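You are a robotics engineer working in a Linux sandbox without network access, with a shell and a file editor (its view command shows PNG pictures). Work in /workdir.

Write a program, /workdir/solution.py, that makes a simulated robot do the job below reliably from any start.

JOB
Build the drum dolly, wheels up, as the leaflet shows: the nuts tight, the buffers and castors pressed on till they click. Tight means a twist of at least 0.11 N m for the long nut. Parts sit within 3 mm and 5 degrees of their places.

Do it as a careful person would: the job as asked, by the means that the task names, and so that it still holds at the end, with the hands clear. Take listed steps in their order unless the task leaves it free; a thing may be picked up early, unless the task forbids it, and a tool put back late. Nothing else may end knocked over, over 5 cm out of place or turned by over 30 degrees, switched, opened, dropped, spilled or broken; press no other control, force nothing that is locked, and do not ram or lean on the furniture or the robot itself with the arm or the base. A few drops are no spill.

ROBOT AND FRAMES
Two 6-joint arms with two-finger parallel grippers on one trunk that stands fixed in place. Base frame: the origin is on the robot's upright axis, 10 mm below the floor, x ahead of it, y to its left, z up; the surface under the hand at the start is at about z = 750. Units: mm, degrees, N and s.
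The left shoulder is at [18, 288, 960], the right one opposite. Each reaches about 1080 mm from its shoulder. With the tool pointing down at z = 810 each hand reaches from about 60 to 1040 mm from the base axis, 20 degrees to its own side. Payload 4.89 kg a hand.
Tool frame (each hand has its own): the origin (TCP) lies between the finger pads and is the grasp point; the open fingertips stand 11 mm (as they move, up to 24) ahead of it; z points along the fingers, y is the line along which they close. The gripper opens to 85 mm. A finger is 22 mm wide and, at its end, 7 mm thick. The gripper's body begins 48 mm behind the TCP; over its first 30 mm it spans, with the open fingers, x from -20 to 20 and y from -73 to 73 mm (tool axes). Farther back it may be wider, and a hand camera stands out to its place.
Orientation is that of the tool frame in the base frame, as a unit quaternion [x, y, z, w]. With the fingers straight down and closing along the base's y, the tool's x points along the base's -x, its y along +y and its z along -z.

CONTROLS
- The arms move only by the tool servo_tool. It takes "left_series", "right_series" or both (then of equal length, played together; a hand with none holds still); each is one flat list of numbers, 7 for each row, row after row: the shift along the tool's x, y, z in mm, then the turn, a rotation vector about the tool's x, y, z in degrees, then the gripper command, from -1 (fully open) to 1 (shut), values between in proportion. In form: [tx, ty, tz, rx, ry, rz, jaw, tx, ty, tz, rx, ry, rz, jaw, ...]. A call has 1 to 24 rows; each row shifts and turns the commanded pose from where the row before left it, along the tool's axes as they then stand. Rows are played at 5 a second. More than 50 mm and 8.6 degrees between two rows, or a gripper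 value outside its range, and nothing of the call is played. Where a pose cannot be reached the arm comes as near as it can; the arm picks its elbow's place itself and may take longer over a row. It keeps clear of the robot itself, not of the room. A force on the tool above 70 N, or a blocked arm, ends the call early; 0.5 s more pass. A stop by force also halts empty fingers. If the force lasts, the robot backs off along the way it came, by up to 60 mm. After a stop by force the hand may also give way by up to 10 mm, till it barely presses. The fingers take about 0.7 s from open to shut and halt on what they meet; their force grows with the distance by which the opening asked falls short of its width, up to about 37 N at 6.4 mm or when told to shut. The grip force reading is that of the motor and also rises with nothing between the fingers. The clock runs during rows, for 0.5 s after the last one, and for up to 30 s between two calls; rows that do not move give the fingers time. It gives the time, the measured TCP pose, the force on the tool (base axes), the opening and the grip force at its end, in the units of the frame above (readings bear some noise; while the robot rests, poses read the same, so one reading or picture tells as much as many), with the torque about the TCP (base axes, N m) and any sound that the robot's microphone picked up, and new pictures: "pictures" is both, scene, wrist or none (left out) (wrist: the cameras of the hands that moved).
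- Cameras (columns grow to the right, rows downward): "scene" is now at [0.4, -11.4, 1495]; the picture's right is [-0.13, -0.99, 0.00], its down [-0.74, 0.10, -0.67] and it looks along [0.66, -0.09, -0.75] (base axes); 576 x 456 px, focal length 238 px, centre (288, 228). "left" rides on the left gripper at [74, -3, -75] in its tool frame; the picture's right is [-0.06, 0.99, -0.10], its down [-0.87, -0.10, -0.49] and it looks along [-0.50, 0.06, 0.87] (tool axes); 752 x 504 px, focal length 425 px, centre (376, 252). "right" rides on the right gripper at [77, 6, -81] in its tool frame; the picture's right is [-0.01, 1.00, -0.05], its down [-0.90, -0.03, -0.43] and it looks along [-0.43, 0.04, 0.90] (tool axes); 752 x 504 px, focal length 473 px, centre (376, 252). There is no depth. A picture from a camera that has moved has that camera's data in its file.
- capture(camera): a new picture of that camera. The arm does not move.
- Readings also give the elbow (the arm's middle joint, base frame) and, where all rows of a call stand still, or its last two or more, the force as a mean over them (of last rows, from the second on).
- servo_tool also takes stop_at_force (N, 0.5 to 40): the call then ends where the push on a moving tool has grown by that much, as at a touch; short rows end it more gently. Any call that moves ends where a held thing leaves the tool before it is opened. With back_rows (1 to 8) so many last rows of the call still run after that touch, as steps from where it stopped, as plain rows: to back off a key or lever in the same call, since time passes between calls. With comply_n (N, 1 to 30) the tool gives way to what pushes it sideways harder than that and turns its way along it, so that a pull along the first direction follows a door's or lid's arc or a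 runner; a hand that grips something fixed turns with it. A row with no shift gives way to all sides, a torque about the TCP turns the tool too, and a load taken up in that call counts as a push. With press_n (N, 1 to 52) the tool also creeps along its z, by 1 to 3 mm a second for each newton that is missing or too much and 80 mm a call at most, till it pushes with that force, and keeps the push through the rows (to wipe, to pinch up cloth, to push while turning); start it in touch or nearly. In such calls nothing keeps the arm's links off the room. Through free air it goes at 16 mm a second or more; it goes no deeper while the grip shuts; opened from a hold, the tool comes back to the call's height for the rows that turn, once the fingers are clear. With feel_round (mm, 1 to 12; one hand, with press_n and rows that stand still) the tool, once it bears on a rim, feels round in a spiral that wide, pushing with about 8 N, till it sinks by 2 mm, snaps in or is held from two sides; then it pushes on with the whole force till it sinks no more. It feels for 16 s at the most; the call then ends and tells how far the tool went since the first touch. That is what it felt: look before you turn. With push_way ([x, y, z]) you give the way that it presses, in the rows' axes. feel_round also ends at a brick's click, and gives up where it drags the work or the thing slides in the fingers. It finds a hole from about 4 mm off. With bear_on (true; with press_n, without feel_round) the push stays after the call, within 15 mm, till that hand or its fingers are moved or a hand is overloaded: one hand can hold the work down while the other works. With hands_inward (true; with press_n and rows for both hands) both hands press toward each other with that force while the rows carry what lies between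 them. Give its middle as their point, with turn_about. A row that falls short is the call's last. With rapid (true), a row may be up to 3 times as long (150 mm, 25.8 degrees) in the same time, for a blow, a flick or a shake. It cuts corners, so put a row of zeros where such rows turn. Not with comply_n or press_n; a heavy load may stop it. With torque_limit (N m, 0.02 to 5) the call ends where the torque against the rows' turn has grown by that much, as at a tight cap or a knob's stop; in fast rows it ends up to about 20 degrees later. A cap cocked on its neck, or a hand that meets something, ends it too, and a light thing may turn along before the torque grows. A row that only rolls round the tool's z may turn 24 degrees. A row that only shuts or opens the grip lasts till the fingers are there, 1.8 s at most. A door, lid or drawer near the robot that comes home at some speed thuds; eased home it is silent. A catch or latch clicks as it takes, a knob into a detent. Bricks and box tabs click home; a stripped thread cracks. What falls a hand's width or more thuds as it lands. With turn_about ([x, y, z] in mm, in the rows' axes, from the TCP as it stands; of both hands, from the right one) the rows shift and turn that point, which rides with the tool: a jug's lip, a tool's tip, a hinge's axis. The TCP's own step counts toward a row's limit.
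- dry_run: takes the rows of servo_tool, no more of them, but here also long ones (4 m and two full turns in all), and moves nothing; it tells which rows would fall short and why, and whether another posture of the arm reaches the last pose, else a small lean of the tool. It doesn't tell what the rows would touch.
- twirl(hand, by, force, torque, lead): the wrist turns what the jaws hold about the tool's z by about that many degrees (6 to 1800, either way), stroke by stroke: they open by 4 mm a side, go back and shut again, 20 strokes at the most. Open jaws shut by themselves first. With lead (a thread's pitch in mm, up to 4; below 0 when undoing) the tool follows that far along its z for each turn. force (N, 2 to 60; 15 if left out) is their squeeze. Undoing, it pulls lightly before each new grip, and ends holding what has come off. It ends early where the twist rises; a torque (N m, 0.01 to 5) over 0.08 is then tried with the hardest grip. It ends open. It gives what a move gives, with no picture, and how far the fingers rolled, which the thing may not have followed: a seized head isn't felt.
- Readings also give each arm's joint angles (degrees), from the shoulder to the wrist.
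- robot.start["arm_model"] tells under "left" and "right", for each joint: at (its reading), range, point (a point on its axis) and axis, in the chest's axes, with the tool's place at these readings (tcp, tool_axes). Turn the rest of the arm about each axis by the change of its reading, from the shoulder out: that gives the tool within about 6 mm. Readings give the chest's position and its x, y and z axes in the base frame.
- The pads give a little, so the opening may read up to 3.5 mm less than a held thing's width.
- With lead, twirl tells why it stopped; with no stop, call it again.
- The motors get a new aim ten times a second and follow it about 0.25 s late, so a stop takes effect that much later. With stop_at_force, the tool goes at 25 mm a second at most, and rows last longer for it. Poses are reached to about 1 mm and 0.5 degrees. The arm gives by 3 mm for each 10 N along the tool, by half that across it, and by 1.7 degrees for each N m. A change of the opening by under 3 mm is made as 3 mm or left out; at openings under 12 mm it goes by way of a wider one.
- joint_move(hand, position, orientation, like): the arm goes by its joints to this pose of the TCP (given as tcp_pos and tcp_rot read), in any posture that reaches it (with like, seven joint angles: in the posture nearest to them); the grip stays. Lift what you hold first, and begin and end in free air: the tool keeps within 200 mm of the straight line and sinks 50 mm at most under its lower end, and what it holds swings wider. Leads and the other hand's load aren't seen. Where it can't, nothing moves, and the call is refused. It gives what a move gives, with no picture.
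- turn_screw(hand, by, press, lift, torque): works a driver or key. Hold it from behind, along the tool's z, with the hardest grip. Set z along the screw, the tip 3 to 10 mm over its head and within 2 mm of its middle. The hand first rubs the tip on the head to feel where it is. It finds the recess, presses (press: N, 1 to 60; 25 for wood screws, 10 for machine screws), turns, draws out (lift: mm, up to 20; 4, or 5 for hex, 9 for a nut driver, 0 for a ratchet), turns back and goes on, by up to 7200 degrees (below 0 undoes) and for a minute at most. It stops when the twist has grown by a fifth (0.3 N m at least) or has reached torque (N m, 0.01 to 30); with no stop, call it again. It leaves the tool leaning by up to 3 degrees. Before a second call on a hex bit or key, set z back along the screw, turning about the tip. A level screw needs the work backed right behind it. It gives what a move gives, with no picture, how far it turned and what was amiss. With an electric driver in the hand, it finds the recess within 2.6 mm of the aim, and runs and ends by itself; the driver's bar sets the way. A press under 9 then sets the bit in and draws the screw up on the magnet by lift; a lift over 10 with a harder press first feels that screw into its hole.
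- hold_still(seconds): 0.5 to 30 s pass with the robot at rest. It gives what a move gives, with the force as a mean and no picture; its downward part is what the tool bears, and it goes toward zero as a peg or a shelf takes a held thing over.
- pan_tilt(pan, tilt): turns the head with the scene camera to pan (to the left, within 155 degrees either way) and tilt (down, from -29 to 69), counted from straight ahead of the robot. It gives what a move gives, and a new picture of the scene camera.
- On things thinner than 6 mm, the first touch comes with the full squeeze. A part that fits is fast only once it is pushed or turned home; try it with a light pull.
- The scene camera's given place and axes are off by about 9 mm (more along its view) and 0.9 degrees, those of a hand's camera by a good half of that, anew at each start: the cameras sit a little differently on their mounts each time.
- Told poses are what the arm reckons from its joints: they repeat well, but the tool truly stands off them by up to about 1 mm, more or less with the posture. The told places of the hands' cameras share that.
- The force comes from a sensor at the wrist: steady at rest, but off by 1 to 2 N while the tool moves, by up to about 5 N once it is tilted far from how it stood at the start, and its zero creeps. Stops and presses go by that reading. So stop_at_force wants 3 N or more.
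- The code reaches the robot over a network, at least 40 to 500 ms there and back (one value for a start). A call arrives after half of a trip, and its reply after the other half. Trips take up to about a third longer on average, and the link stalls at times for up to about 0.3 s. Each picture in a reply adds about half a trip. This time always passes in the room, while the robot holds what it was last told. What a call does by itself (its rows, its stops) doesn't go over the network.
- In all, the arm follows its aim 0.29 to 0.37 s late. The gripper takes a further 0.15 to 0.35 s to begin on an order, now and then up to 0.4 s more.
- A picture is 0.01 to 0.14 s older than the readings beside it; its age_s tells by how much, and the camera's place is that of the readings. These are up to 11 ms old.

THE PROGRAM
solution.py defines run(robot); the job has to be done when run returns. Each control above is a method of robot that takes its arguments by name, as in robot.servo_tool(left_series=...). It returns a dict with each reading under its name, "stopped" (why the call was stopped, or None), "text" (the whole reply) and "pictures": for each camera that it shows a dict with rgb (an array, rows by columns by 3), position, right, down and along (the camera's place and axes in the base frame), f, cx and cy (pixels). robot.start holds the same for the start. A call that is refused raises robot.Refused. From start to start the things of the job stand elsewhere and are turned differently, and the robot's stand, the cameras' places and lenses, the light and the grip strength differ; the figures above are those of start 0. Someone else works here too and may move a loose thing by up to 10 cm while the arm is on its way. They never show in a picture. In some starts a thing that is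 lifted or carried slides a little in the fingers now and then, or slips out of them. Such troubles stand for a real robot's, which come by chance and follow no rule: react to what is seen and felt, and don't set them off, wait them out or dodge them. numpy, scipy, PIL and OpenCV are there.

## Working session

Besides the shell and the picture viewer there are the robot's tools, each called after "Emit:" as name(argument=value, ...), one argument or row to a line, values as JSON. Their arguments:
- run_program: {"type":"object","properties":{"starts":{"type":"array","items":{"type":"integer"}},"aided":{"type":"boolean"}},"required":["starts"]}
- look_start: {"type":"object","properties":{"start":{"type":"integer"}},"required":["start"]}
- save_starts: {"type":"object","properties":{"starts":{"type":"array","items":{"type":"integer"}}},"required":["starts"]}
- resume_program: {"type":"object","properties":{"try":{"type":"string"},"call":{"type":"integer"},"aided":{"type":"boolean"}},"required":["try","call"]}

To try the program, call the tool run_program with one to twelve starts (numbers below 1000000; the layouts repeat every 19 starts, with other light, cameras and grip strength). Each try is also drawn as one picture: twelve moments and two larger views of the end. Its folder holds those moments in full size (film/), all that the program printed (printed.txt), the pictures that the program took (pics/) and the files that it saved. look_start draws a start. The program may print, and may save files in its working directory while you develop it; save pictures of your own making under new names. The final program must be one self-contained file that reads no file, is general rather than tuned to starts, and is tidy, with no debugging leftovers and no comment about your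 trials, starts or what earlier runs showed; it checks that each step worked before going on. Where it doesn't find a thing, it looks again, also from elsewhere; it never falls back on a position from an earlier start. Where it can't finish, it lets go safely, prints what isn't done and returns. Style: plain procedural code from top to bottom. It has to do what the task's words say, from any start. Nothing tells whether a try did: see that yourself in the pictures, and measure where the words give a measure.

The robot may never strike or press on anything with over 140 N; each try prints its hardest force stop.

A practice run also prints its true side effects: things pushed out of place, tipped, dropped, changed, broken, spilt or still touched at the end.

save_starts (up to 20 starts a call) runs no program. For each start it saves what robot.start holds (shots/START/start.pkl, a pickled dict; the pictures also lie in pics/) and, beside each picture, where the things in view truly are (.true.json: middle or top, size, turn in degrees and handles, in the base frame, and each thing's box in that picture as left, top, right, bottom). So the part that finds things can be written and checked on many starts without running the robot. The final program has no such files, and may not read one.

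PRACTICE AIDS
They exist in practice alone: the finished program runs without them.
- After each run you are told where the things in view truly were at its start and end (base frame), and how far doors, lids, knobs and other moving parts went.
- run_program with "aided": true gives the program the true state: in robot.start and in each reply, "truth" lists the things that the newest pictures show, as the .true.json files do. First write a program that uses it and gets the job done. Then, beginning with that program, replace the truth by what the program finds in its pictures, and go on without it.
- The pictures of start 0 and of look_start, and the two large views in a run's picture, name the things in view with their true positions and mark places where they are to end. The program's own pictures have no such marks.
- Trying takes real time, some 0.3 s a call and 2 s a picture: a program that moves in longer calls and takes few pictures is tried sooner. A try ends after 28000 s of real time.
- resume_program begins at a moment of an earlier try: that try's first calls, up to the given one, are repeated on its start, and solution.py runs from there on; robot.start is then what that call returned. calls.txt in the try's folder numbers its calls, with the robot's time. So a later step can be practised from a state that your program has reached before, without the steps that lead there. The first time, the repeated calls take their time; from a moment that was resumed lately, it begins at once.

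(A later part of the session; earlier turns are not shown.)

```bash
cd /workdir && cat src/k_grasp.py
```

```text
# ---------------------------------------------------------------- choosing a grasp

def spokes(step, half_turn=180):
    return [turn(Z, degrees) @ X for degrees in range(0, half_turn, step)]


# Where the jaws can pinch each kind: (point, direction of closing, width, best depth from the fingertips, cost).
PINCHES = {
    "leg": [([x, 0, 9], Y, 26, 6, abs(x - 11) / 8) for x in (11, -4, 26, -20, 42, -34, 54)]
           + [([x, 0, 8], Z, 16, 7, 5 + abs(x - 11) / 8) for x in (11, -10)],
    "washer": [([0, 0, 1.5], way, 26, 4.5, 0) for way in spokes(15)],
    "nut": [([0, 0, 2], way, 17 if k % 2 else 19.5, 8, 0 if k % 2 else 1) for k, way in enumerate(spokes(30))]
           + [([0, 0, 0], Z, 28, 6, 4)],
    "buffer": [([0, 0, 12], way, 43.2, 9, 0) for way in spokes(15)],
    "castor": [(WHEEL, turn(Y, degrees) @ X, 40, 10, abs(degrees) / 8) for degrees in range(-45, 76, 15)]
              + [(WHEEL, Y, 23.1, 10, 0), ([6, 0, 21], Y, 23.1, 8, 2), ([2, 0, 14], Y, 25, 8, 4)]
              + [([0, 0, 4.5], way, 28, 8, 8) for way in spokes(30)]
              + [([5.3, 0, 25.5], turn(Y, 36.7) @ Z, 61, 10, 9), ([16, 0, 27], Z, 54, 10, 9),
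                 ([7.9, 0, 17], turn(Y, 12) @ Z, 75, 10, 11)]
              + [([0, 0, -13], way, 10, 6, 16) for way in spokes(30)],
}

# The farthest that the fingers may lean from straight down.
MAX_LEAN = 62


def clear_of(pose, by):
    """The pose drawn back, as nearly upward as the jaws allow."""
    return shifted(pose, by * unit(Z - pose[2, 1] * pose[:3, 1]))


def open_above(pose, width, things):
    """Whether the hand can go straight up once it is drawn back from the pose."""
    return all(hand_gap(shifted(clear_of(pose, 40), by * Z), width, things) > 1 for by in range(0, 90, 12))


def finger_room(pose, width, part, things):
    """(cost of the closeness to other things, opening) for the best opening round the part; None if none is clear."""
    height = hand_height(pose, width)
    if height < 0:
        return None
    options, way_in = [], [clear_of(pose, by) for by in (10, 25)]
    for margin, cost in ((7, 0), (4.5, 1), (2.5, 5)):
        wide = width + 2 * margin
        gap = hand_gap(pose, wide, things) if wide < 85.5 and hand_height(pose, wide) > 0 else 0
        if gap > 0.2 and all(hand_gap(p, wide, [part]) > max(1.8, margin - 2.4) for p in [pose, *way_in]):
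            gap = min(gap, hand_gap(pose, width, things), *(hand_gap(p, wide, things) for p in way_in))
            if gap > 0.2:
                options.append((cost + 0.4 * max(0, 6 - gap) ** 2 + 3 * max(0, 1.5 - height), wide))
            if gap > 5:
                break
    return min(options, default=None)


def grasp_ideas(part, upward, skews):
    """Ways to hold the part so that one of its directions `upward` can then be turned up, the handiest first.

    A skewed grasp closes not quite square on the part, which will do for laying it down elsewhere.
    """
    ideas, downs = [], -upward @ part.pose[:3, :3].T
    for point, way, width, depth, cost in PINCHES[part.kind]:
        closing = part.pose[:3, :3] @ way
        if abs(closing[2]) > 0.9:
            continue
        down = unit(closing[2] * closing - Z)
        for lean, skew in product((0, 15, -15, 23, -23, 30, -30, 38, -38, 45, -45, 52, -52, 60, -60), skews):
            axes = np.c_[np.cross(closing, down), closing, down] @ turn(Y, lean) @ turn(X, skew)
            leans = np.array([angle(axes[:, 2], -Z), angle(axes[:, 2], downs[np.argmax(downs @ axes[:, 2])])])
            if leans.max() < MAX_LEAN:
                ideas += [Record(point=np.array(point), axes=axes * [flip, flip, 1], width=width * part.scale, depth=depth,
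                                 cost=cost + np.sum((leans / 22) ** 2) + abs(skew) / 2) for flip in (1, -1)]
    return sorted(ideas, key=lambda idea: idea.cost)


def work_out(idea, part):
    """(cost, tool pose, opening) with the pads as well placed on the part as there is room for; None if no room."""
    best, things = None, obstacles(part)
    pads = sorted((abs(depth - idea.depth) * 0.6 + aside ** 2 / 20, depth, aside)
                  for depth in {idea.depth, 7, 5.5, 4, 2.8, 1.5} for aside in (0, 4, -4, 8, -8)
                  if 0.3 * idea.depth < depth <= idea.depth)
    for cost, depth, aside in pads:
        if best and best[0] <= cost:
            break
        pose = frame(from_shape(part, idea.point) + idea.axes @ [aside, 0, depth - fingertip(idea.width)], idea.axes)
        room = finger_room(pose, idea.width, part, things)
        if room and (not best or cost + room[0] < best[0]):
            best = (cost + room[0], pose, room[1])
    return best


def wrist_cost(hand, axes):
    """Grows as the camera's side of the hand is turned away from the front."""
    return (heading(np.cross(axes[:3, 1], Z)) / 90) ** 2


def plan_transfer(part, goals, skews=(0,)):
    """The best hand and grasp to take the part to one of the goals (pose, cost, rise); None if there is none."""
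    best, things = Record(cost=np.inf), obstacles(part)
    hands = by_nearness(middle(part))
    for idea in grasp_ideas(part, np.unique([goal.pose[2, :3].round(3) for goal in goals], axis=0), skews):
        if idea.cost > best.cost - 1:
            break
        nominal = frame(from_shape(part, idea.point) - 16 * idea.axes[:, 2], idea.axes)
        able = [hand for hand in hands if reaches(hand, nominal)]
        grasp = able and work_out(idea, part)
        for hand in able if grasp and open_above(*grasp[1:], things) else ():
            cost, pose, wide = grasp
            cost += idea.cost + wrist_cost(hand, pose) + 4 * hands.index(hand) + 3 * part.failures * world.dice.random()
            if cost >= best.cost or not (reaches(hand, pose) and reaches(hand, clear_of(pose, 45))):
                continue
            ends = [(goal.pose @ inverse(part.pose) @ pose, goal) for goal in goals]
            ends = sorted(((cost + goal.cost[hand] + wrist_cost(hand, end), end, goal) for end, goal in ends
                           if angle(end[:3, 2], -Z) < MAX_LEAN), key=lambda option: option[0])
            for total, end, goal in ends:
                if total >= best.cost - 0.5:
                    break
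                room = reaches(hand, end) and finger_room(end, idea.width, new_part(part.kind, goal.pose), things)
                if (room and total + room[0] / 4 < best.cost and reaches(hand, shifted(end, goal.rise * Z))
                        and open_above(end, room[1], things)):
                    best = Record(cost=total + room[0] / 4, hand=hand, grip=inverse(pose) @ part.pose, goal=goal,
                                  point=idea.point, width=idea.width, openings=(wide, room[1]))
    return best if best.cost < np.inf else None


# How far above home a part stands before it is fastened, and how far above that it first meets its stud, pin or socket.
PROUD = {"leg": 0, "washer": 0, "nut": 7.3, "buffer": 1.2, "castor": 1.3}
ENTRY = {"leg": STUD_TOP - PAN_TOP, "washer": STUD_TOP - PAN_TOP - LEG_TOP, "nut": 5.5,
         "buffer": RIM_PIN_TOP - PAN_TOP - 1.2, "castor": STEM - 1.3}


def seat_goals(part):
    """The free seats, with each way that the part may be turned there; those far from a hand are served first."""
    kind, goals = part.kind, []
    for seat, yaw in product(set(range(4)) - set(seated(kind)), [0] if kind == "leg" else range(-180, 180, 30)):
        pose = seat_pose(kind, seat) @ frame((PROUD[kind] + 8 * (kind == "washer")) * Z, turn(Z, yaw))
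        swivel = 4 + abs(yaw) / 30 if kind == "castor" and yaw else 0
        goals.append(Record(pose=pose, seat=seat, yaw=yaw, rise=ENTRY[kind] * world.scale + 22,
                            cost={hand: swivel + max(0, 950 - length(pose[:3, 3] - world.arms[hand].points[0])) / 200
                                  for hand in HANDS}))
    return goals


def free_spots(part, hands):
    """Clear spots on the bench, the best first, that these hands reach easily."""
    taken = np.uint8(inside_bench(MAP) < 15)
    for thing in obstacles(part):
        corners = (from_shape(thing, thing.shape.corners)[:, :2] - MAP[0, 0])[:, ::-1] / 2
        cv2.fillConvexPoly(taken, cv2.convexHull(corners.astype(np.int32)), 1)
        if thing.kind in ("leaflet", "wall"):
            cv2.polylines(taken, [cv2.convexHull(corners.astype(np.int32))], True, 1, 60)
    room = 2 * cv2.distanceTransform(1 - taken, cv2.DIST_L2, 5) - part.shape.radius * part.scale
    stretch = np.max([np.linalg.norm(MAP - world.arms[hand].points[0, :2], axis=2) for hand in hands], 0)
    chart = np.minimum(room, 35) - 0.25 * np.maximum(stretch - 770, 0) - 0.02 * np.linalg.norm(MAP - middle(part)[:2], axis=2)
    chart[room < 4], spots = -np.inf, []
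    while len(spots) < 3 and chart.max() > -np.inf:
        spots.append(np.r_[peak(chart), world.table])
        chart[np.linalg.norm(MAP - spots[-1][:2], axis=2) < 70] = -np.inf
    return spots


def bench_goals(part, hands):
    """Places on the bench from which the part will be easier to mount: upright, else with its top toward the robot.

    Where the fingers stand out below it, it is let go just above the bench.
    """
    goals = []
    for (order, spot), (rank, (roll, pitch, _)) in product(enumerate(free_spots(part, hands)), enumerate(RESTING[part.kind])):
        spins = range(0, 360 if roll == 90 else 1, {"nut": 30, "buffer": 30}.get(part.kind, 360))
        for yaw, spin, lift in product(range(0, 360, 30), spins, (1, 6)):
            axes = turn(Z, yaw) @ turn(Y, pitch) @ turn(X, roll)
            cost = 2 * order + 10 * rank + lift - 1 + 4 * (1 + axes[0, 2]) + 2 * (part.kind == "leg") * abs(axes[1, 0])
            goals.append(Record(pose=resting(part.kind, axes @ turn(Z, spin), spot + lift * Z).pose, seat=None, rise=35,
                                cost=dict.fromkeys(HANDS, cost)))
    return goals


def plan_move(part):
    """A plan that takes the part to a seat or, where none does, lays it down handier; None if there is neither."""
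    seats = seat_goals(part)
    nearest = min((goal.pose[:3, 3] for goal in seats), key=lambda seat: length(seat - middle(part)))
    hands = [min(HANDS, key=lambda hand: length(spot - world.arms[hand].points[0])) for spot in (middle(part), nearest)]
    plan = plan_transfer(part, seats)
    if not plan or plan.cost > 24 + 10 * part.moves:
        detour = plan_transfer(part, bench_goals(part, hands), (0, 7, -7, 14, -14))
        if not plan or detour and detour.cost + 14 < plan.cost:
            plan, part.moves = detour, part.moves + 1
    return plan if part.moves <= 5 else None


def plan_nudge(part):
    """(hand, tool pose, shift) with which the shut fingers push the part toward open bench; None if they cannot."""
    points, things = from_shape(part, part.shape.edges[:, :3]), obstacles(part)
    fixed = [thing for thing in things if thing.kind not in ORDER or thing.seat is not None]
    centre, options = np.r_[middle(part)[:2], points[:, 2].min() + np.ptp(points[:, 2]) / 3], []
    for way in spokes(15, 360):
        gaps = [gap_to(points + by * way + 2 * Z, fixed) for by in (0, 10, 20, 30)]
        edges = [inside_bench((centre + by * way)[:2]) for by in (0, 30)]
        if min(gaps) > min(gaps[0], 0) - 1 and edges[1] > min(60, edges[0]):
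            across = np.cross(Z, way)
            breadth = np.ptp(points @ across)
            options += [(8 * world.dice.random() - min(gaps[-1], 25) + abs(yaw) / 45 + abs(pitch) / 10 + 25 * abs(aside),
                         centre + aside * breadth * across, way, pointing(yaw, pitch)) for aside, yaw, pitch in
                        product((0, 0.2, -0.2, 0.45, -0.45), wrap(heading(way) + np.arange(0, 360, 90)), (0, 25, -25))]
    for _, tip, way, axes in sorted(options, key=lambda option: option[0]):
        pose = frame(tip - fingertip(0) * axes[:, 2] + 11 * abs(axes[2, 0]) * Z - (part.shape.radius + 25) * way, axes)
        for _ in range(12):
            gap = min(hand_gap(shifted(pose, by * Z), 0, [part]) for by in (0, 15))
            pose = shifted(pose, (gap - 3) * way)
        poses = [shifted(pose, by) for by in (40 * Z, 15 * Z, 0, 16 * way, 32 * way)]
        if gap < 3.5 and all(hand_gap(p, 0, things) > 1.5 for p in poses):
            for hand in by_nearness(tip):
                if all(reaches(hand, p) for p in poses):
                    return hand, pose, 32 * way
    return None
```

```bash
cd /workdir && cat src/l_handle.py src/m_run.py
```

```text
# ---------------------------------------------------------------- handling

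def settle(hand, pose):
    """Moves to the pose, and corrects what the arm is left off sideways."""
    move(hand, pose, step=15)
    for _ in range(2):
        if length(tool(hand)[:2, 3] - pose[:2, 3]) > 0.5:
            move(hand, pose)


def feel_to(hand, pose, force=7):
    """Moves slowly toward the pose till something is touched; returns how far from it the tool ends."""
    follow_path(hand, [pose], step=5, rest=1, stop_at_force=force)
    return length(tool(hand)[:3, 3] - pose[:3, 3])


def push_down(hand, force, seconds, **options):
    here = tool(hand)
    return play({hand: [here] * round(5 * seconds)}, press_n=force, push_way=(-here[2, :3]).tolist(), **options)


def grip(hand, pose, width):
    """Feels its way in to the pose and shuts the jaws on something of that width."""
    if feel_to(hand, pose) > 3:
        raise Trouble("the fingers met something on the way in")
    set_jaws(hand, 0)
    if abs(opening(hand) - width) > 4:
        raise Trouble(f"the jaws shut to {opening(hand):.0f} mm instead of {width:.0f} mm")


def let_go(hand, width):
    set_jaws(hand, width)
    world.loads[hand] = None
    move(hand, clear_of(tool(hand), 12), clear_of(tool(hand), 42), step=15, rest=0)


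def held_pose(hand):
    return tool(hand) @ world.loads[hand].grip


def aim_again(hand, part, pose):
    """The tool pose, corrected by where this hand's own camera sees the part."""
    before = part.pose
    seen = refit(part, [snap(hand)])
    change = part.pose @ inverse(before)
    if not seen or length(apply(change, middle(part)) - middle(part)) > 4:
        raise Trouble(f"a {part.kind} is no longer where it was")
    return change @ pose


def pick(part, plan):
    hand, pose = plan.hand, part.pose @ inverse(plan.grip)
    set_jaws(hand, plan.openings[0])
    travel(hand, clear_of(pose, 40))
    pose = aim_again(hand, part, pose)
    move(hand, clear_of(pose, 28), step=15, rest=0)
    grip(hand, pose, plan.width)
    held = inverse(tool(hand)) @ part.pose
    world.loads[hand] = Record(part=part, grip=shifted(held, -apply(held, plan.point * part.scale)[1] * Y),
                               width=opening(hand), origin=part.pose)
    if feel_to(hand, shifted(tool(hand), 15 * Z), force=9) > 3:
        world.loads[hand] = None
        raise Trouble(f"a {part.kind} did not come up with the jaws")


def nudge(part):
    """Pushes a part that cannot be grasped where it lies a little way along."""
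    plan = plan_nudge(part)
    if plan:
        hand, pose, shift = plan
        set_jaws(hand, 0)
        travel(hand, shifted(pose, 40 * Z))
        if feel_to(hand, pose, force=5) < 3:
            feel_to(hand, shifted(pose, shift), force=5)
        move(hand, shifted(tool(hand), -shift / 8), shifted(tool(hand), 45 * Z - shift / 8), step=15)


def slid_guess(part, view, closing, way):
    """The held part as it best fits the view if it slid between the pads, as nearly along `way` as they allow."""
    way = unit(way - (way @ closing) * closing)
    return best_fit([new_part(part.kind, shifted(part.pose, by * way)) for by in (0, 4, 8)], [view], (0.2, 0.2, 3), 0,
                    start=2.5, axes=np.c_[np.cross(closing, way), closing, way])


def swung_guess(part, view, jaws):
    """The held part, swung about the line between the pads by as much as the view shows beyond doubt."""
    pivot, turns = apply(jaws, 16 * Z), np.arange(-35, 36, 5)

    def swung(by):
        return new_part(part.kind, frame(pivot, turn(jaws[:3, 1], by)) @ frame(-pivot) @ part.pose)

    weights = np.exp([20 * fit(swung(by), [view], 0.3, 0, start=1.5) for by in turns])
    mean = np.average(turns, weights=weights)
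    doubt = np.sqrt(np.average((turns - mean) ** 2, weights=weights))
    return swung(mean - np.clip(mean, -doubt, doubt))


def measure_load(hand, view):
    """Finds how the part now lies in the jaws; it counts as slid only where the picture plainly shows it lower."""
    load = world.loads[hand]
    part = load.part
    if opening(hand) < load.width / 2:
        raise Trouble(f"a {part.kind} slipped out of the jaws")
    part.pose = held_pose(hand)
    lain, sight = part.pose[:3, :3] @ load.origin[:3, :3].T, middle(part) - view.pose[:3, 3]
    seen = swung_guess(part, view, tool(hand)) if part.kind == "castor" else new_part(part.kind, part.pose)
    seen = best_fit([seen], [view], (0.2, 0.2, 0), (0, 0, 0.5), start=1.2, axes=lain)
    slid = [slid_guess(part, view, tool(hand)[:3, 1], down) for down in (-lain[:, 2], -Z) if angle(down, sight) > 22]
    seen = max([seen] + [guess for guess in slid if guess.score > seen.score + 0.08], key=lambda guess: guess.score)
    if seen.score < FOUND[part.kind] * max(0.6, 0.92 - 0.15 * part.failures):
        raise Trouble(f"a {part.kind} no longer lies in the jaws as it was taken")
    part.pose, load.grip = seen.pose, inverse(tool(hand)) @ seen.pose


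def set_down(hand, place, width):
    """Puts the held part on the bench at this place."""
    part = world.loads[hand].part
    travel(hand, shifted(place, 35 * Z) @ inverse(world.loads[hand].grip))
    feel_to(hand, shifted(tool(hand), -40 * Z), force=4)
    part.pose, part.flat = held_pose(hand), False
    let_go(hand, width)


def let_down(hand, place):
    """Lowers the held part with a light push; True if it then bears at the place.

    Where it misses the hole, it is lifted and tried a little aside, as dragging would swing it in the jaws.
    Where it sticks farther in, it is worked round.
    """
    kind, above, options = world.loads[hand].part.kind, tool(hand), {}
    asides = [radius * way for radius, step in ((1.8, 60), (3.8, 36)) for way in spokes(step, 360)]
    left, rounds = held_pose(hand)[2, 3] - place[2, 3], 0
    while left > -3 and asides and rounds < 3:
        push_down(hand, 5 if kind == "washer" else 7, np.clip(1 + left / 8, 1.2, 4.8), **options)
        before, left, options = left, held_pose(hand)[2, 3] - place[2, 3], {}
        if kind == "washer" and left < 8 or abs(before - left) < 0.8 and abs(left) < 2.3:
            return True
        if left > ENTRY[kind] * world.scale - 2.5:
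            move(hand, shifted(tool(hand), 4 * Z), shifted(above, asides.pop(0)))
        elif before - left < 0.8:
            rounds, options = rounds + 1, {"feel_round": 2}
    return False


def overlooks_seat(plan):
    """Whether the hand's camera will look down on the seat steeply enough to be sure of it, with the part over it."""
    eye = shifted(plan.goal.pose, plan.goal.rise * Z) @ inverse(plan.grip) @ world.cameras[plan.hand]
    return angle(eye[:3, 3] - plan.goal.pose[:3, 3], Z) < 50


def view_seat(kind, seat, hands=None):
    """Measures the seat anew from two sides, and returns those views."""
    spot = (2 * middle(new_part(kind, seat_pose(kind, seat))) + middle(world.pan)) / 3
    views = [look(spot, 210, hands=hands)]
    views.append(look(spot, 210, unlike=views, hands=hands))
    if not refit_seat(kind, seat, views):
        raise Trouble("the pan is no longer where it was")
    return views


def thread_on(part, plan):
    """Takes the held part to its seat, and lets it down over the stud or pin, or into the socket."""
    hand, goal, kind = plan.hand, plan.goal, part.kind
    load, entry = world.loads[hand], ENTRY[kind] * world.scale
    travel(hand, shifted(goal.pose, goal.rise * Z) @ inverse(load.grip))
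    for _ in range(2):
        view = snap(hand)
        measure_load(hand, view)
        if not refit_seat(kind, goal.seat, [view]) and overlooks_seat(plan):
            raise Trouble("the pan is no longer where it was")
        place = seat_pose(kind, goal.seat) @ frame(PROUD[kind] * Z, turn(Z, goal.yaw))
        if kind not in ("leg", "castor"):
            place[:3, :3] = aligning(part.pose[:3, 2], Z) @ part.pose[:3, :3]
        above = shifted(place, (entry + 2.5) * Z) @ inverse(load.grip)
        if hand_gap(above, load.width, obstacles(part)) < 2 or not reaches(hand, above, care=0.5):
            raise Trouble(f"a {kind} has slid too far in the jaws")
        settle(hand, above)
        if let_down(hand, place):
            if kind == "castor":
                measure_load(hand, snap(hand))
                if angle(part.pose[:3, 2], Z) > 5:
                    raise Trouble("a castor has swung aside in the jaws")
            part.pose, part.seat, part.flat = place, goal.seat, True
            let_go(hand, plan.openings[1])
            return
        move(hand, above, shifted(above, 20 * Z), step=8)
    raise Trouble(f"a {kind} does not go on")


def check_seat(part, proud):
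    """Looks whether the part stands on its seat, `proud` above home at the most, and updates its pose."""
    views = view_seat(part.kind, part.seat)
    home = seat_pose(part.kind, part.seat)
    turns = range(0, 60, 15) if part.kind == "nut" else [0]
    seen = best_fit([new_part(part.kind, frame(home[:3, 3] + height * Z, part.pose[:3, :3] @ turn(Z, yaw)))
                     for yaw in turns for height in np.arange(proud, -0.5, -3.6)],
                    views, 3, (1, 1, 10), others=obstacles(part))
    off = seen.pose[:3, 3] - home[:3, 3]
    if seen.score < 0.75 * FOUND[part.kind] or length(off[:2]) > 2.8 or not -3.8 < off[2] < proud + 2.5:
        raise Trouble(f"a {part.kind} does not sit where it should")
    part.pose = frame(home[:3, 3] + [*off[:2], np.clip(off[2], 0, proud)], turn(Z, heading(seen.pose[:, 0])))


def from_the_top(part, point, yaws, width, swing=0):
    """A hand and its pose, fingers down, their tips at the point; it must be able to swing round the part's axis."""
    centre = part.pose[:3, 3]
    for hand, yaw in product(by_nearness(point), sorted(map(wrap, yaws), key=lambda yaw: abs(yaw + swing / 2))):
        pose = frame(point + fingertip(0) * Z, pointing(yaw))
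        poses = [frame(centre, turn(Z, by)) @ frame(-centre) @ pose for by in np.linspace(0, swing, 2 + int(abs(swing) / 10))]
        if all(hand_gap(p, width, obstacles(part)) > 1 and reaches(hand, p) for p in poses + [shifted(pose, 45 * Z)]):
            set_jaws(hand, width)
            travel(hand, shifted(pose, 40 * Z))
            return hand, pose
    raise Trouble(f"no hand can get at a {part.kind} from above")


def tighten(nut):
    hand, pose = from_the_top(nut, middle(nut) - 7 * Z, heading(nut.pose[:, 0]) + np.arange(0, 360, 60), 32)
    grip(hand, aim_again(hand, nut, pose), 18 * nut.scale)
    for _ in range(5):
        reply = call("twirl", hand=hand, by=1800, lead=1.25 * nut.scale, torque=0.2)
        if reply["stopped"]:
            break
    let_go(hand, 32)
    if "twist" not in str(reply["stopped"]):
        raise Trouble(f"a nut did not come tight: {reply['stopped']}")


def swivel(castor):
    """Turns a castor in its socket till the wheel trails outward, as the leaflet shows."""
    for _ in range(4):
        swing = wrap(heading(seat_pose("castor", castor.seat)[:, 0]) - heading(castor.pose[:, 0]))
        if abs(swing) < 2.2:
            return
        swing, centre = np.clip(swing, -120, 120), castor.pose[:3, 3]
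        hand, pose = from_the_top(castor, from_shape(castor, WHEEL) - 8 * Z,
                                  heading(castor.pose[:, 0]) + np.array([0, 180]), 38, swing)
        grip(hand, aim_again(hand, castor, pose), 23.1 * castor.scale)
        swings = [frame(centre, turn(Z, by)) @ frame(-centre) for by in np.linspace(0, swing, 2 + int(abs(swing) / 6))]
        move(hand, *[by @ tool(hand) for by in swings[1:]])
        castor.pose = swings[-1] @ castor.pose
        let_go(hand, 38)
        check_seat(castor, PROUD["castor"])
    raise Trouble("a castor does not turn in its socket")


def press_home(part):
    """Presses on the part's top with the shut fingers, harder and harder, till it clicks."""
    top = from_shape(part, WHEEL + 20 * Z if part.kind == "castor" else BUFFER_TOP * Z)
    hand, pose = from_the_top(part, top, heading(part.pose[:, 0]) + np.arange(0, 360, 90), 0)
    move(hand, shifted(aim_again(hand, part, pose), 6 * Z), step=15, rest=0)
    heard = world.clicks
    for force in (12, 24, 36, 46, 52, 52):
        if world.clicks == heard:
            push_down(hand, force, 1)
    move(hand, shifted(tool(hand), 40 * Z), step=15, rest=0)
    if not world.clicks:
        raise Trouble(f"a {part.kind} did not click")


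def fasten(part):
    check_seat(part, PROUD[part.kind])
    if part.kind == "nut":
        tighten(part)
    if part.kind == "castor":
        swivel(part)
    if part.kind in ("buffer", "castor"):
        press_home(part)
    if PROUD[part.kind]:
        check_seat(part, 0)
    part.done, world.clicks = True, 0


# ---------------------------------------------------------------- the job

# After so many setbacks in a row, with no part mounted between them, the program gives up.
PATIENCE = 10


def undone(kind):
    return 4 - sum(part.kind == kind and part.done for part in world.parts)


def next_part(kind):
    """One that waits on its seat, else the one that gave least trouble, lies on top and is nearest."""
    parts = [part for part in world.parts if part.kind == kind and not part.done]
    if not parts:
        raise Trouble(f"a {kind} is nowhere to be seen")
    return min(parts, key=lambda part: (part.seat is None, part.failures, length(middle(part)[:2]) - 30 * middle(part)[2]))


def advance(part):
    """Takes a part to its seat and fastens it or, where that cannot be done in one go, brings it a step nearer."""
    if part.seat is None:
        inspect(part)
        if part.failures % 3 == 2:
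            nudge(part)
            raise Trouble(f"a {part.kind} could not be taken from where it lay")
        plan = plan_move(part)
        if not plan:
            part.failures += 1
            return
        if plan.goal.seat is None:
            pick(part, plan)
            set_down(plan.hand, plan.goal.pose, plan.openings[1])
            return
        if not overlooks_seat(plan):
            view_seat(part.kind, plan.goal.seat, [plan.hand])
        pick(part, plan)
        thread_on(part, plan)
    fasten(part)


def put_back(hand):
    """Lays what the hand holds where it came from or, failing that, right under the hand."""
    load = world.loads[hand]
    try:
        set_down(hand, load.origin, opening(hand) + 10)
    except Trouble:
        if world.loads[hand]:
            feel_to(hand, shifted(tool(hand), -hand_height(tool(hand), opening(hand)) * Z), force=4)
            let_go(hand, opening(hand) + 10)


def clear_hands():
    """Lays down whatever a hand still holds, and takes both hands away, the one that is out first."""
    for hand in sorted(HANDS, key=lambda hand: -length(tool(hand)[:3, 3] - rest_pose(hand)[:3, 3])):
        set_jaws(hand, world.jaws[hand])
        if world.loads[hand] and opening(hand) > 3:
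            put_back(hand)
        elif hand_height(tool(hand), 85) < 120:
            let_go(hand, max(world.jaws[hand], opening(hand) + 8))
        world.loads[hand] = None
        try:
            park(hand)
        except Trouble:
            inward = unit((world.arms[hand].points[0] - tool(hand)[:3, 3]) * [1, 1, 0])
            move(hand, shifted(tool(hand), 50 * Z), shifted(tool(hand), 180 * Z + 120 * inward), step=20)
            call("joint_move", hand=hand, position=rest_pose(hand)[:3, 3].tolist(), orientation=[0, 1, 0, 0],
                 like=joints_for(hand, rest_pose(hand)).tolist())
        set_jaws(hand, 85)


def look_round(kind, setbacks):
    """Finds everything anew: after a setback from other spots, after several with less strict eyes."""
    if world.bench:
        clear_hands()
    views = survey_views(afresh=setbacks > 0)
    if not any(part.done for part in world.parts):
        learn_bench(views)
    take_stock(views, kind, leniency=max(0.8, 1 - 0.05 * max(0, setbacks - 1)))


def mount_one(kind):
    """Works till one more part of the kind is fast on the pan; False if that does not succeed."""
    left, setbacks = undone(kind), 0
    while undone(kind) == left and setbacks < PATIENCE:
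        part = None
        try:
            if world.unsure:
                look_round(kind, setbacks)
                world.unsure = False
            part = next_part(kind)
            advance(part)
        except (Trouble, ValueError, IndexError) as trouble:  # the latter two: pictures that show nothing to fit
            print(f"Setback: {trouble}")
            world.unsure, setbacks = True, setbacks + 1
            if part:
                part.failures += 1
    return undone(kind) < left


def run(robot):
    world.robot, world.reading, world.clicks, world.dice = robot, robot.start, 0, np.random.default_rng(0)
    world.arms = {hand: read_arm(robot.start, hand) for hand in HANDS}
    world.jaws, world.loads = dict.fromkeys(HANDS, 85), dict.fromkeys(HANDS)
    world.mounts, world.parts, world.woodwork = dict.fromkeys(HANDS, np.eye(4)), [], []
    world.bench, world.unsure = None, True
    for kind in ORDER:
        while undone(kind) and mount_one(kind):
            print(f"A {kind} is on.")
        if undone(kind):
            break
    try:
        if world.bench:
            clear_hands()
    except Trouble as trouble:
        print(f"The hands could not be taken away: {trouble}")
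    left = [f"{undone(kind)} of the {kind}s" for kind in ORDER if undone(kind)]
    print(f"Not done: {', '.join(left)}." if left else "The dolly is built.")
```

```bash
cd /workdir && cat src/a_geom.py src/b_shapes.py src/c_things.py src/h_search.py; cat dev/st.py; cat mk.sh
```

```text
"""Builds the drum dolly: legs, washers, long nuts, buffers and castors, in the leaflet's order.

Things are found by fitting edge models to the pictures of the hand cameras. Poses are 4 x 4
matrices in the base frame; units are mm, degrees and N.
"""
from copy import copy
from functools import lru_cache
from itertools import product
from types import SimpleNamespace as Record

import cv2
import numpy as np
from numpy.lib.stride_tricks import sliding_window_view
from scipy.optimize import least_squares
from scipy.spatial import ConvexHull
from scipy.spatial.transform import Rotation

HANDS = ("left", "right")
SIDE = {"left": 1, "right": -1}
OTHER = {"left": "right", "right": "left"}
X, Y, Z = np.eye(3)

# All that the program has learnt about the robot and the bench.
world = Record()


# ---------------------------------------------------------------- geometry

def unit(v):
    return v / np.maximum(np.linalg.norm(v, axis=-1, keepdims=True), 1e-9)


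def length(v):
    return float(np.linalg.norm(v))


def turn(axis, degrees):
    return Rotation.from_rotvec(np.asarray(axis, float) * degrees, degrees=True).as_matrix()


def frame(position=(0, 0, 0), axes=np.eye(3)):
    pose = np.eye(4)
    pose[:3, :3], pose[:3, 3] = axes, position
    return pose


def inverse(pose):
    return frame(-pose[:3, 3] @ pose[:3, :3], pose[:3, :3].T)


def apply(pose, points):
    return np.asarray(points, float) @ pose[:3, :3].T + pose[:3, 3]


def shifted(pose, by):
    return frame(pose[:3, 3] + by, pose[:3, :3])


def turn_between(a, b):
    """Rotation vector, in a's axes, that takes a's orientation to b's."""
    return Rotation.from_matrix(a[:3, :3].T @ b[:3, :3]).as_rotvec(degrees=True)


def angle(a, b):
    return float(np.degrees(np.arccos(np.clip(unit(a) @ unit(b), -1, 1))))


def aligning(a, b):
    """The smallest rotation that takes direction a to direction b."""
    return turn(unit(np.cross(a, b)), angle(a, b))


def heading(v):
    return float(np.degrees(np.arctan2(v[1], v[0])))


def wrap(degrees, period=360):
    return (degrees + period / 2) % period - period / 2


def pointing(yaw=0, pitch=0, roll=0):
    """Tool axes: fingers down, the camera facing `yaw`, the fingers leaning that way by `pitch`."""
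    return turn(Z, yaw) @ turn(Y, -pitch) @ turn(X, roll) @ np.diag([-1.0, 1, -1])


# ---------------------------------------------------------------- shapes
# A shape is a union of convex solids. Its edge table has one row per piece of edge:
# point, direction, the normals of the two faces, whether it is a crease, and its length.

def solid(corners):
    hull = ConvexHull(corners)
    rows = []
    for face, (triangle, neighbours) in enumerate(zip(hull.simplices, hull.neighbors)):
        for k, other in enumerate(neighbours):
            n1, n2 = hull.equations[face, :3], hull.equations[other, :3]
            if other < face or n1 @ n2 > 0.9999:
                continue
            a, b = corners[triangle[k - 1]], corners[triangle[k - 2]]
            span = length(b - a)
            count = int(np.ceil(span / (2.5 + span / 40)))
            for t in (np.arange(count) + 0.5) / count:
                rows.append([*(a + t * (b - a)), *(b - a) / span, *n1, *n2, n1 @ n2 < 0.75, span / count])
    middle = (corners.min(0) + corners.max(0)) / 2
    return Record(edges=np.array(rows), planes=np.unique(hull.equations.round(4), axis=0), corners=corners,
                  middle=middle, radius=np.linalg.norm(corners - middle, axis=1).max())


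def box(xs, ys, zs):
    return solid(np.array(list(product(xs, ys, zs)), float))


def turned(profile, at=(0, 0, 0), axes=np.eye(3), sides=20):
    """A solid of revolution from (radius, height) pairs."""
    around = np.arange(sides) * 2 * np.pi / sides
    return solid(apply(frame(at, axes), [(r * np.cos(a), r * np.sin(a), z) for r, z in profile for a in around]))


def ring(radius, at, normal=Z, sides=16):
    """The edge of a hole in a face."""
    across = unit(np.cross(normal, [0.6, 0.5, 0.4]))
    spokes = [turn(normal, 360 * k / sides) @ across for k in range(sides)]
    return np.array([[*(at + radius * s), *np.cross(normal, s), *normal, *normal, 1, 2 * np.pi * radius / sides]
                     for s in spokes])


def union(solids, rings=(), fillers=()):
    """Fillers close hollows that can be seen through but that no finger fits into."""
    corners = np.vstack([s.corners for s in solids])
    middle = (corners.min(0) + corners.max(0)) / 2
    return Record(solids=solids, bulk=[*solids, *fillers], edges=np.vstack([s.edges for s in solids] + list(rings)),
                  corners=corners, middle=middle, radius=np.linalg.norm(corners - middle, axis=1).max())


FINGER = union([solid(np.array([(x, y, z) for x in (-12, 12) for y, z in ((-1, 1), (8, 1), (14, -8), (15, -38), (-1, -38))],
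                               float)), box((-20, 20), (-2, 36), (-70, -36))])


# The kit's proportions. All its parts share one scale, which is measured on the pan.
PAN_TOP, STUD_TOP, PIN_TOP, RIM_PIN_TOP = 28.0, 60.0, 40.0, 41.0
LEG_TOP, SOCKET_TOP, SOCKET_AT = 16.3, 24.0, 48.0
WASHER_TOP, NUT_HALF, BUFFER_TOP, STEM = 3.0, 14.0, 20.5, 19.6
WHEEL = np.array([11.5, 0, 33.9])


def on_pan(radius, degrees, height=0.0):
    return turn(Z, degrees) @ [radius, 0, height]


def pan_shape():
    solids = [turned([(140.5, 0), (139, PAN_TOP - 1.8), (131, PAN_TOP)], sides=90)]
    for quarter in range(0, 360, 90):
        for radius, top, bevel, at in ((3.9, STUD_TOP, 0.8, on_pan(72, quarter + 45)),
                                       (3.0, PIN_TOP, 1.3, on_pan(40, quarter + 45)),
                                       (3.9, RIM_PIN_TOP, 1.5, on_pan(122.2, quarter))):
            solids.append(turned([(radius, PAN_TOP), (radius, top - bevel), (radius - bevel, top)], at, sides=12))
    return union(solids)


def leg_shape():
    """The origin is under the stud's hole; x points to the socket."""
    return union([box((-45.6, 63.6), (-12.8, 12.8), (0, LEG_TOP)),
                  turned([(11.7, LEG_TOP), (11.7, SOCKET_TOP)], (SOCKET_AT, 0, 0))],
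                 [ring(3.6, [-32, 0, LEG_TOP]), ring(4.6, [0, 0, LEG_TOP]), ring(5.4, [SOCKET_AT, 0, SOCKET_TOP]),
                  ring(3.6, [-32, 0, 0], -Z), ring(4.6, [0, 0, 0], -Z)])


def nut_shape():
    """The origin is its middle; only the lower end is open."""
    return union([turned([(9.8, 0.8 - NUT_HALF), (9.8, NUT_HALF - 0.8)], sides=6)], [ring(4.2, -NUT_HALF * Z, -Z)])


def castor_shape():
    """The origin is under the collar, on the stem's axis; the wheel trails toward x."""
    fork = [(-11.8, 9), (11.8, 9), (19, 30.9), (15.2, 39.9), (10.5, 40.9), (4.2, 38.7)]
    tyre = [(radius, side * half) for radius, half in ((16.7, 8.7), (19.1, 7.7), (20.1, 5.3)) for side in (-1, 1)]
    solids = [turned([(3, -STEM), (4.4, 2 - STEM), (5, 4 - STEM), (5, 0)], sides=12),
              turned([(12, 0), (14, 2), (14, 6.5), (12.5, 9)]), turned(tyre, WHEEL, turn(X, 90), 28)]
    rings = []
    for side in (-1, 1):
        solids.append(solid(np.array([(x, side * y, z) for x, z in fork for y in (10.2, 11.7)])))
        rings += [ring(12.5, WHEEL + side * 9 * Y, side * Y, 24), ring(3.9, WHEEL + side * 12 * Y, side * Y, 10)]
    return union(solids, rings, [solid(np.vstack([plate.corners for plate in solids[-2:]]))])


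def leaflet_shape():
    """It leans back from the origin; its printed rules count as edges."""
    slope, face = np.array([0.485, 0, 1]), unit(np.array([-1, 0, 0.485]))
    rules = [[*(slope * h + y * Y), *unit(slope), *face, *face, 1, 8] for y in (-99, 0, 99) for h in range(14, 240, 8)]
    rules += [[*(slope * 126 + y * Y), *Y, *face, *face, 1, 8] for y in range(-196, 197, 8)]
    side = [(2, 0), (2, 4), (131, 270), (140, 270), (160, 4), (160, 0)]
    return union([solid(np.array([(x, y, z) for x, z in side for y in (-205, 205)], float))], [np.array(rules)])


SHAPES = {
    "leaflet": leaflet_shape(),
    "block": union([box((-117, 117), (-25.5, 25.5), (0, 26))], [ring(6, [x, 0, 26]) for x in (-89, -29.7, 29.7, 89)]),
    "strip": union([box((-110, 110), (-21, 21), (0, 7.5))]
                   + [box((x - 6.6, x + 6.6), (-18.8, 18.8), (7.5, 16.5)) for x in (-84, -28, 28, 84)]),
    "pan": pan_shape(), "leg": leg_shape(), "nut": nut_shape(), "castor": castor_shape(),
    "washer": union([turned([(13.1, 0), (13.1, WASHER_TOP)])], [ring(4.7, WASHER_TOP * Z)]),
    "buffer": union([turned([(21.3, 0), (22, 15.7), (21, 19.2), (10, BUFFER_TOP)], sides=32)], [ring(4.5, 0 * Z, -Z)]),
}


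def new_part(kind, pose, scale=None):
    return Record(kind=kind, shape=SHAPES[kind], pose=pose, scale=scale or world.scale,
                  flat=True, seat=None, done=False, failures=0, moves=0)


def to_shape(thing, points):
    return (points - thing.pose[:3, 3]) @ thing.pose[:3, :3] / thing.scale


def from_shape(thing, points):
    return apply(thing.pose, np.asarray(points, float) * thing.scale)


def middle(thing):
    return from_shape(thing, thing.shape.middle)


# ---------------------------------------------------------------- searching for a thing near a spot

# How each kind can rest on a flat top, the handiest way first:
# (turn about x, then about y, the yaw after which it looks the same).
RESTING = {
    "leg": [(0, 0, 360), (0, -90, 360), (0, 90, 360), (90, 0, 360), (-90, 0, 360), (180, -5, 360)],
    "washer": [(0, 0, 1)],
    "nut": [(90, 0, 360), (0, 0, 60), (180, 0, 60)],
    "buffer": [(0, 0, 1), (90, 0, 360), (180, 0, 1)],
    "castor": [(94, 0, 360), (-94, 0, 360), (0, 59, 360), (0, -100, 360)],
}


def resting_turns(kind, step):
    return [turn(Z, yaw) @ turn(Y, pitch) @ turn(X, roll)
            for roll, pitch, period in RESTING[kind] for yaw in np.arange(0, period, step)]


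def all_turns(kind, step=18):
    """Orientations about `step` degrees apart, leaving out those that look the same."""
    period = {"washer": 1, "buffer": 1, "nut": 60}.get(kind, 360)
    return [turn(Z, yaw) @ turn(Y, lean) @ turn(Z, spin) for lean in np.arange(step / 2, 180, step)
            for yaw in np.arange(0, 360, step / np.sin(np.radians(lean))) for spin in np.arange(0, period, step)]


def resting(kind, axes, spot, scale=None):
    """A thing with these axes, its middle over the spot and its lowest point at the spot's height."""
    thing = new_part(kind, frame(axes=axes), scale)
    thing.pose[:3, 3] = spot - np.r_[middle(thing)[:2], from_shape(thing, thing.shape.corners)[:, 2].min()]
    return thing


def best_views(views, spot, count, others=()):
    """The nearest views in which nothing hides the spot."""
    probes = spot + 12 * np.array([X, -X, Y, -Y])
    seen = [np.sum(in_picture(view, project(view, probes)[0], 10)
                   & ~hidden(probes, view.pose[:3, 3], [*view.screens, *others])) for view in views]
    order = sorted(range(len(views)), key=lambda k: (-seen[k], length(views[k].pose[:3, 3] - spot)))
    return [views[k] for k in order[:count] if seen[k] >= 2]


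@lru_cache(maxsize=None)
def outline(kind, direction):
    thing = new_part(kind, np.eye(4), 1.0)
    eye = thing.shape.middle + 300 * unit(np.array(direction))
    edges = facing_edges(thing.shape, eye)
    return edges[~hidden(edges[:, :3], eye, [thing])]


def edge_field(view, pixel, step, half):
    """Around the pixel, in cells `step` pixels wide: each edge's normal as a doubled angle."""
    cells = pixel + step * np.dstack(np.meshgrid(*[np.arange(-half, half + 1)] * 2))
    corner = np.clip(cells[0, 0], 0, np.array(view.rgb.shape[1::-1]) - 2).astype(int)
    crop = tuple(slice(start, start + int(2 * half * step) + 2) for start in corner[::-1])
    xx, xy, yy = cv2.split(view.tensor[crop])
    field = cv2.merge([xx - yy, 2 * xy]) * (view.unexplained[crop] / (xx + yy + 3))[..., None]
    field = sample(cv2.GaussianBlur(field, (0, 0), 0.8 * step), cells - corner)
    return field - cv2.GaussianBlur(field, (0, 0), 4)


def search(guesses, views, span, lifts=(0,), cell=1.5):
    """Shifts each guess, by up to `span` sideways, to where its edges match best; returns them best first."""
    centre = np.mean([middle(guess) for guess in guesses], 0)
    shifts = np.array(list(product(*[np.arange(-span, span + 0.1, cell)] * 2, lifts)))
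    size, patches = max(guess.shape.radius * guess.scale + length(middle(guess) - centre) for guess in guesses), []
    for view in views:
        pixel, depth = project(view, centre)
        step = cell * view.f / depth
        moved = np.round((project(view, centre + shifts)[0] - pixel) / step).astype(int)
        reach, half = np.abs(moved).max(), int(1.5 * size / cell)
        windows = sliding_window_view(edge_field(view, pixel, step, half + reach), (2 * reach + 1,) * 2 + (2,))[:, :, 0]
        patches.append((view, pixel, step, half, windows, (moved + reach) @ [1, 2 * reach + 1]))
    for guess in guesses:
        scores, total = 0, 0
        for view, pixel, step, half, windows, where in patches:
            sight = unit(to_shape(guess, view.pose[:3, 3]) - guess.shape.middle)
            edges = outline(guess.kind, tuple(np.round(5 * sight)))
            pixels, normals, facing = edge_normals(view, from_shape(guess, edges[:, :3]),
                                                   edges[:, 3:6] @ guess.pose[:3, :3].T)
            columns, rows = np.clip(np.round((pixels - pixel) / step) + half, 0, 2 * half).astype(int).T
            (nx, ny), weights = normals.T, edges[:, 13] * facing
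            wanted = (np.array([nx * nx - ny * ny, 2 * nx * ny]) * weights).astype(np.float32)
            both = wanted @ windows[rows, columns].reshape(len(rows), -1)
            scores, total = scores + (both[0, 0::2] + both[1, 1::2])[where], total + weights.sum()
        guess.score = scores.max() / total
        guess.pose = shifted(guess.pose, shifts[scores.argmax()])
    return sorted(guesses, key=lambda guess: -guess.score)


def best_fit(guesses, views, shift, tilt, **options):
    for guess in guesses:
        guess.score = fit(guess, views, shift, tilt, **options)
    return max(guesses, key=lambda guess: guess.score)


from u import *
import sys,time
exec(src())
def state(f):
    vars(world).update(pickle.load(open(f,'rb')))
    for t in obstacles()+[world.bench]:
        if t.kind in SHAPES: t.shape=SHAPES[t.kind]
        else: t.shape.bulk=t.shape.solids
if __name__=='__main__':
  for f in sys.argv[1:]:
    state(f); r=world.reading
    print(f, r['text'][:500].replace('\n',' | ')[:330])
    for h in HANDS: print('  ',h,r[h+'_tcp_pos'],tool(h)[:3,2],r[h+'_joint angles'],r[h+'_force'],r[h+'_width'])
#!/bin/bash
# mk.sh [max troubles] [extra file]  -> solution.py with trace
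cd /workdir; (cat src/*.py dev/trace.py; echo "MAXT=${1:-0}"; [ -n "$2" ] && cat $2) > solution.py; python -m pyflakes solution.py 2>/dev/null | head; python -c "import solution"
```

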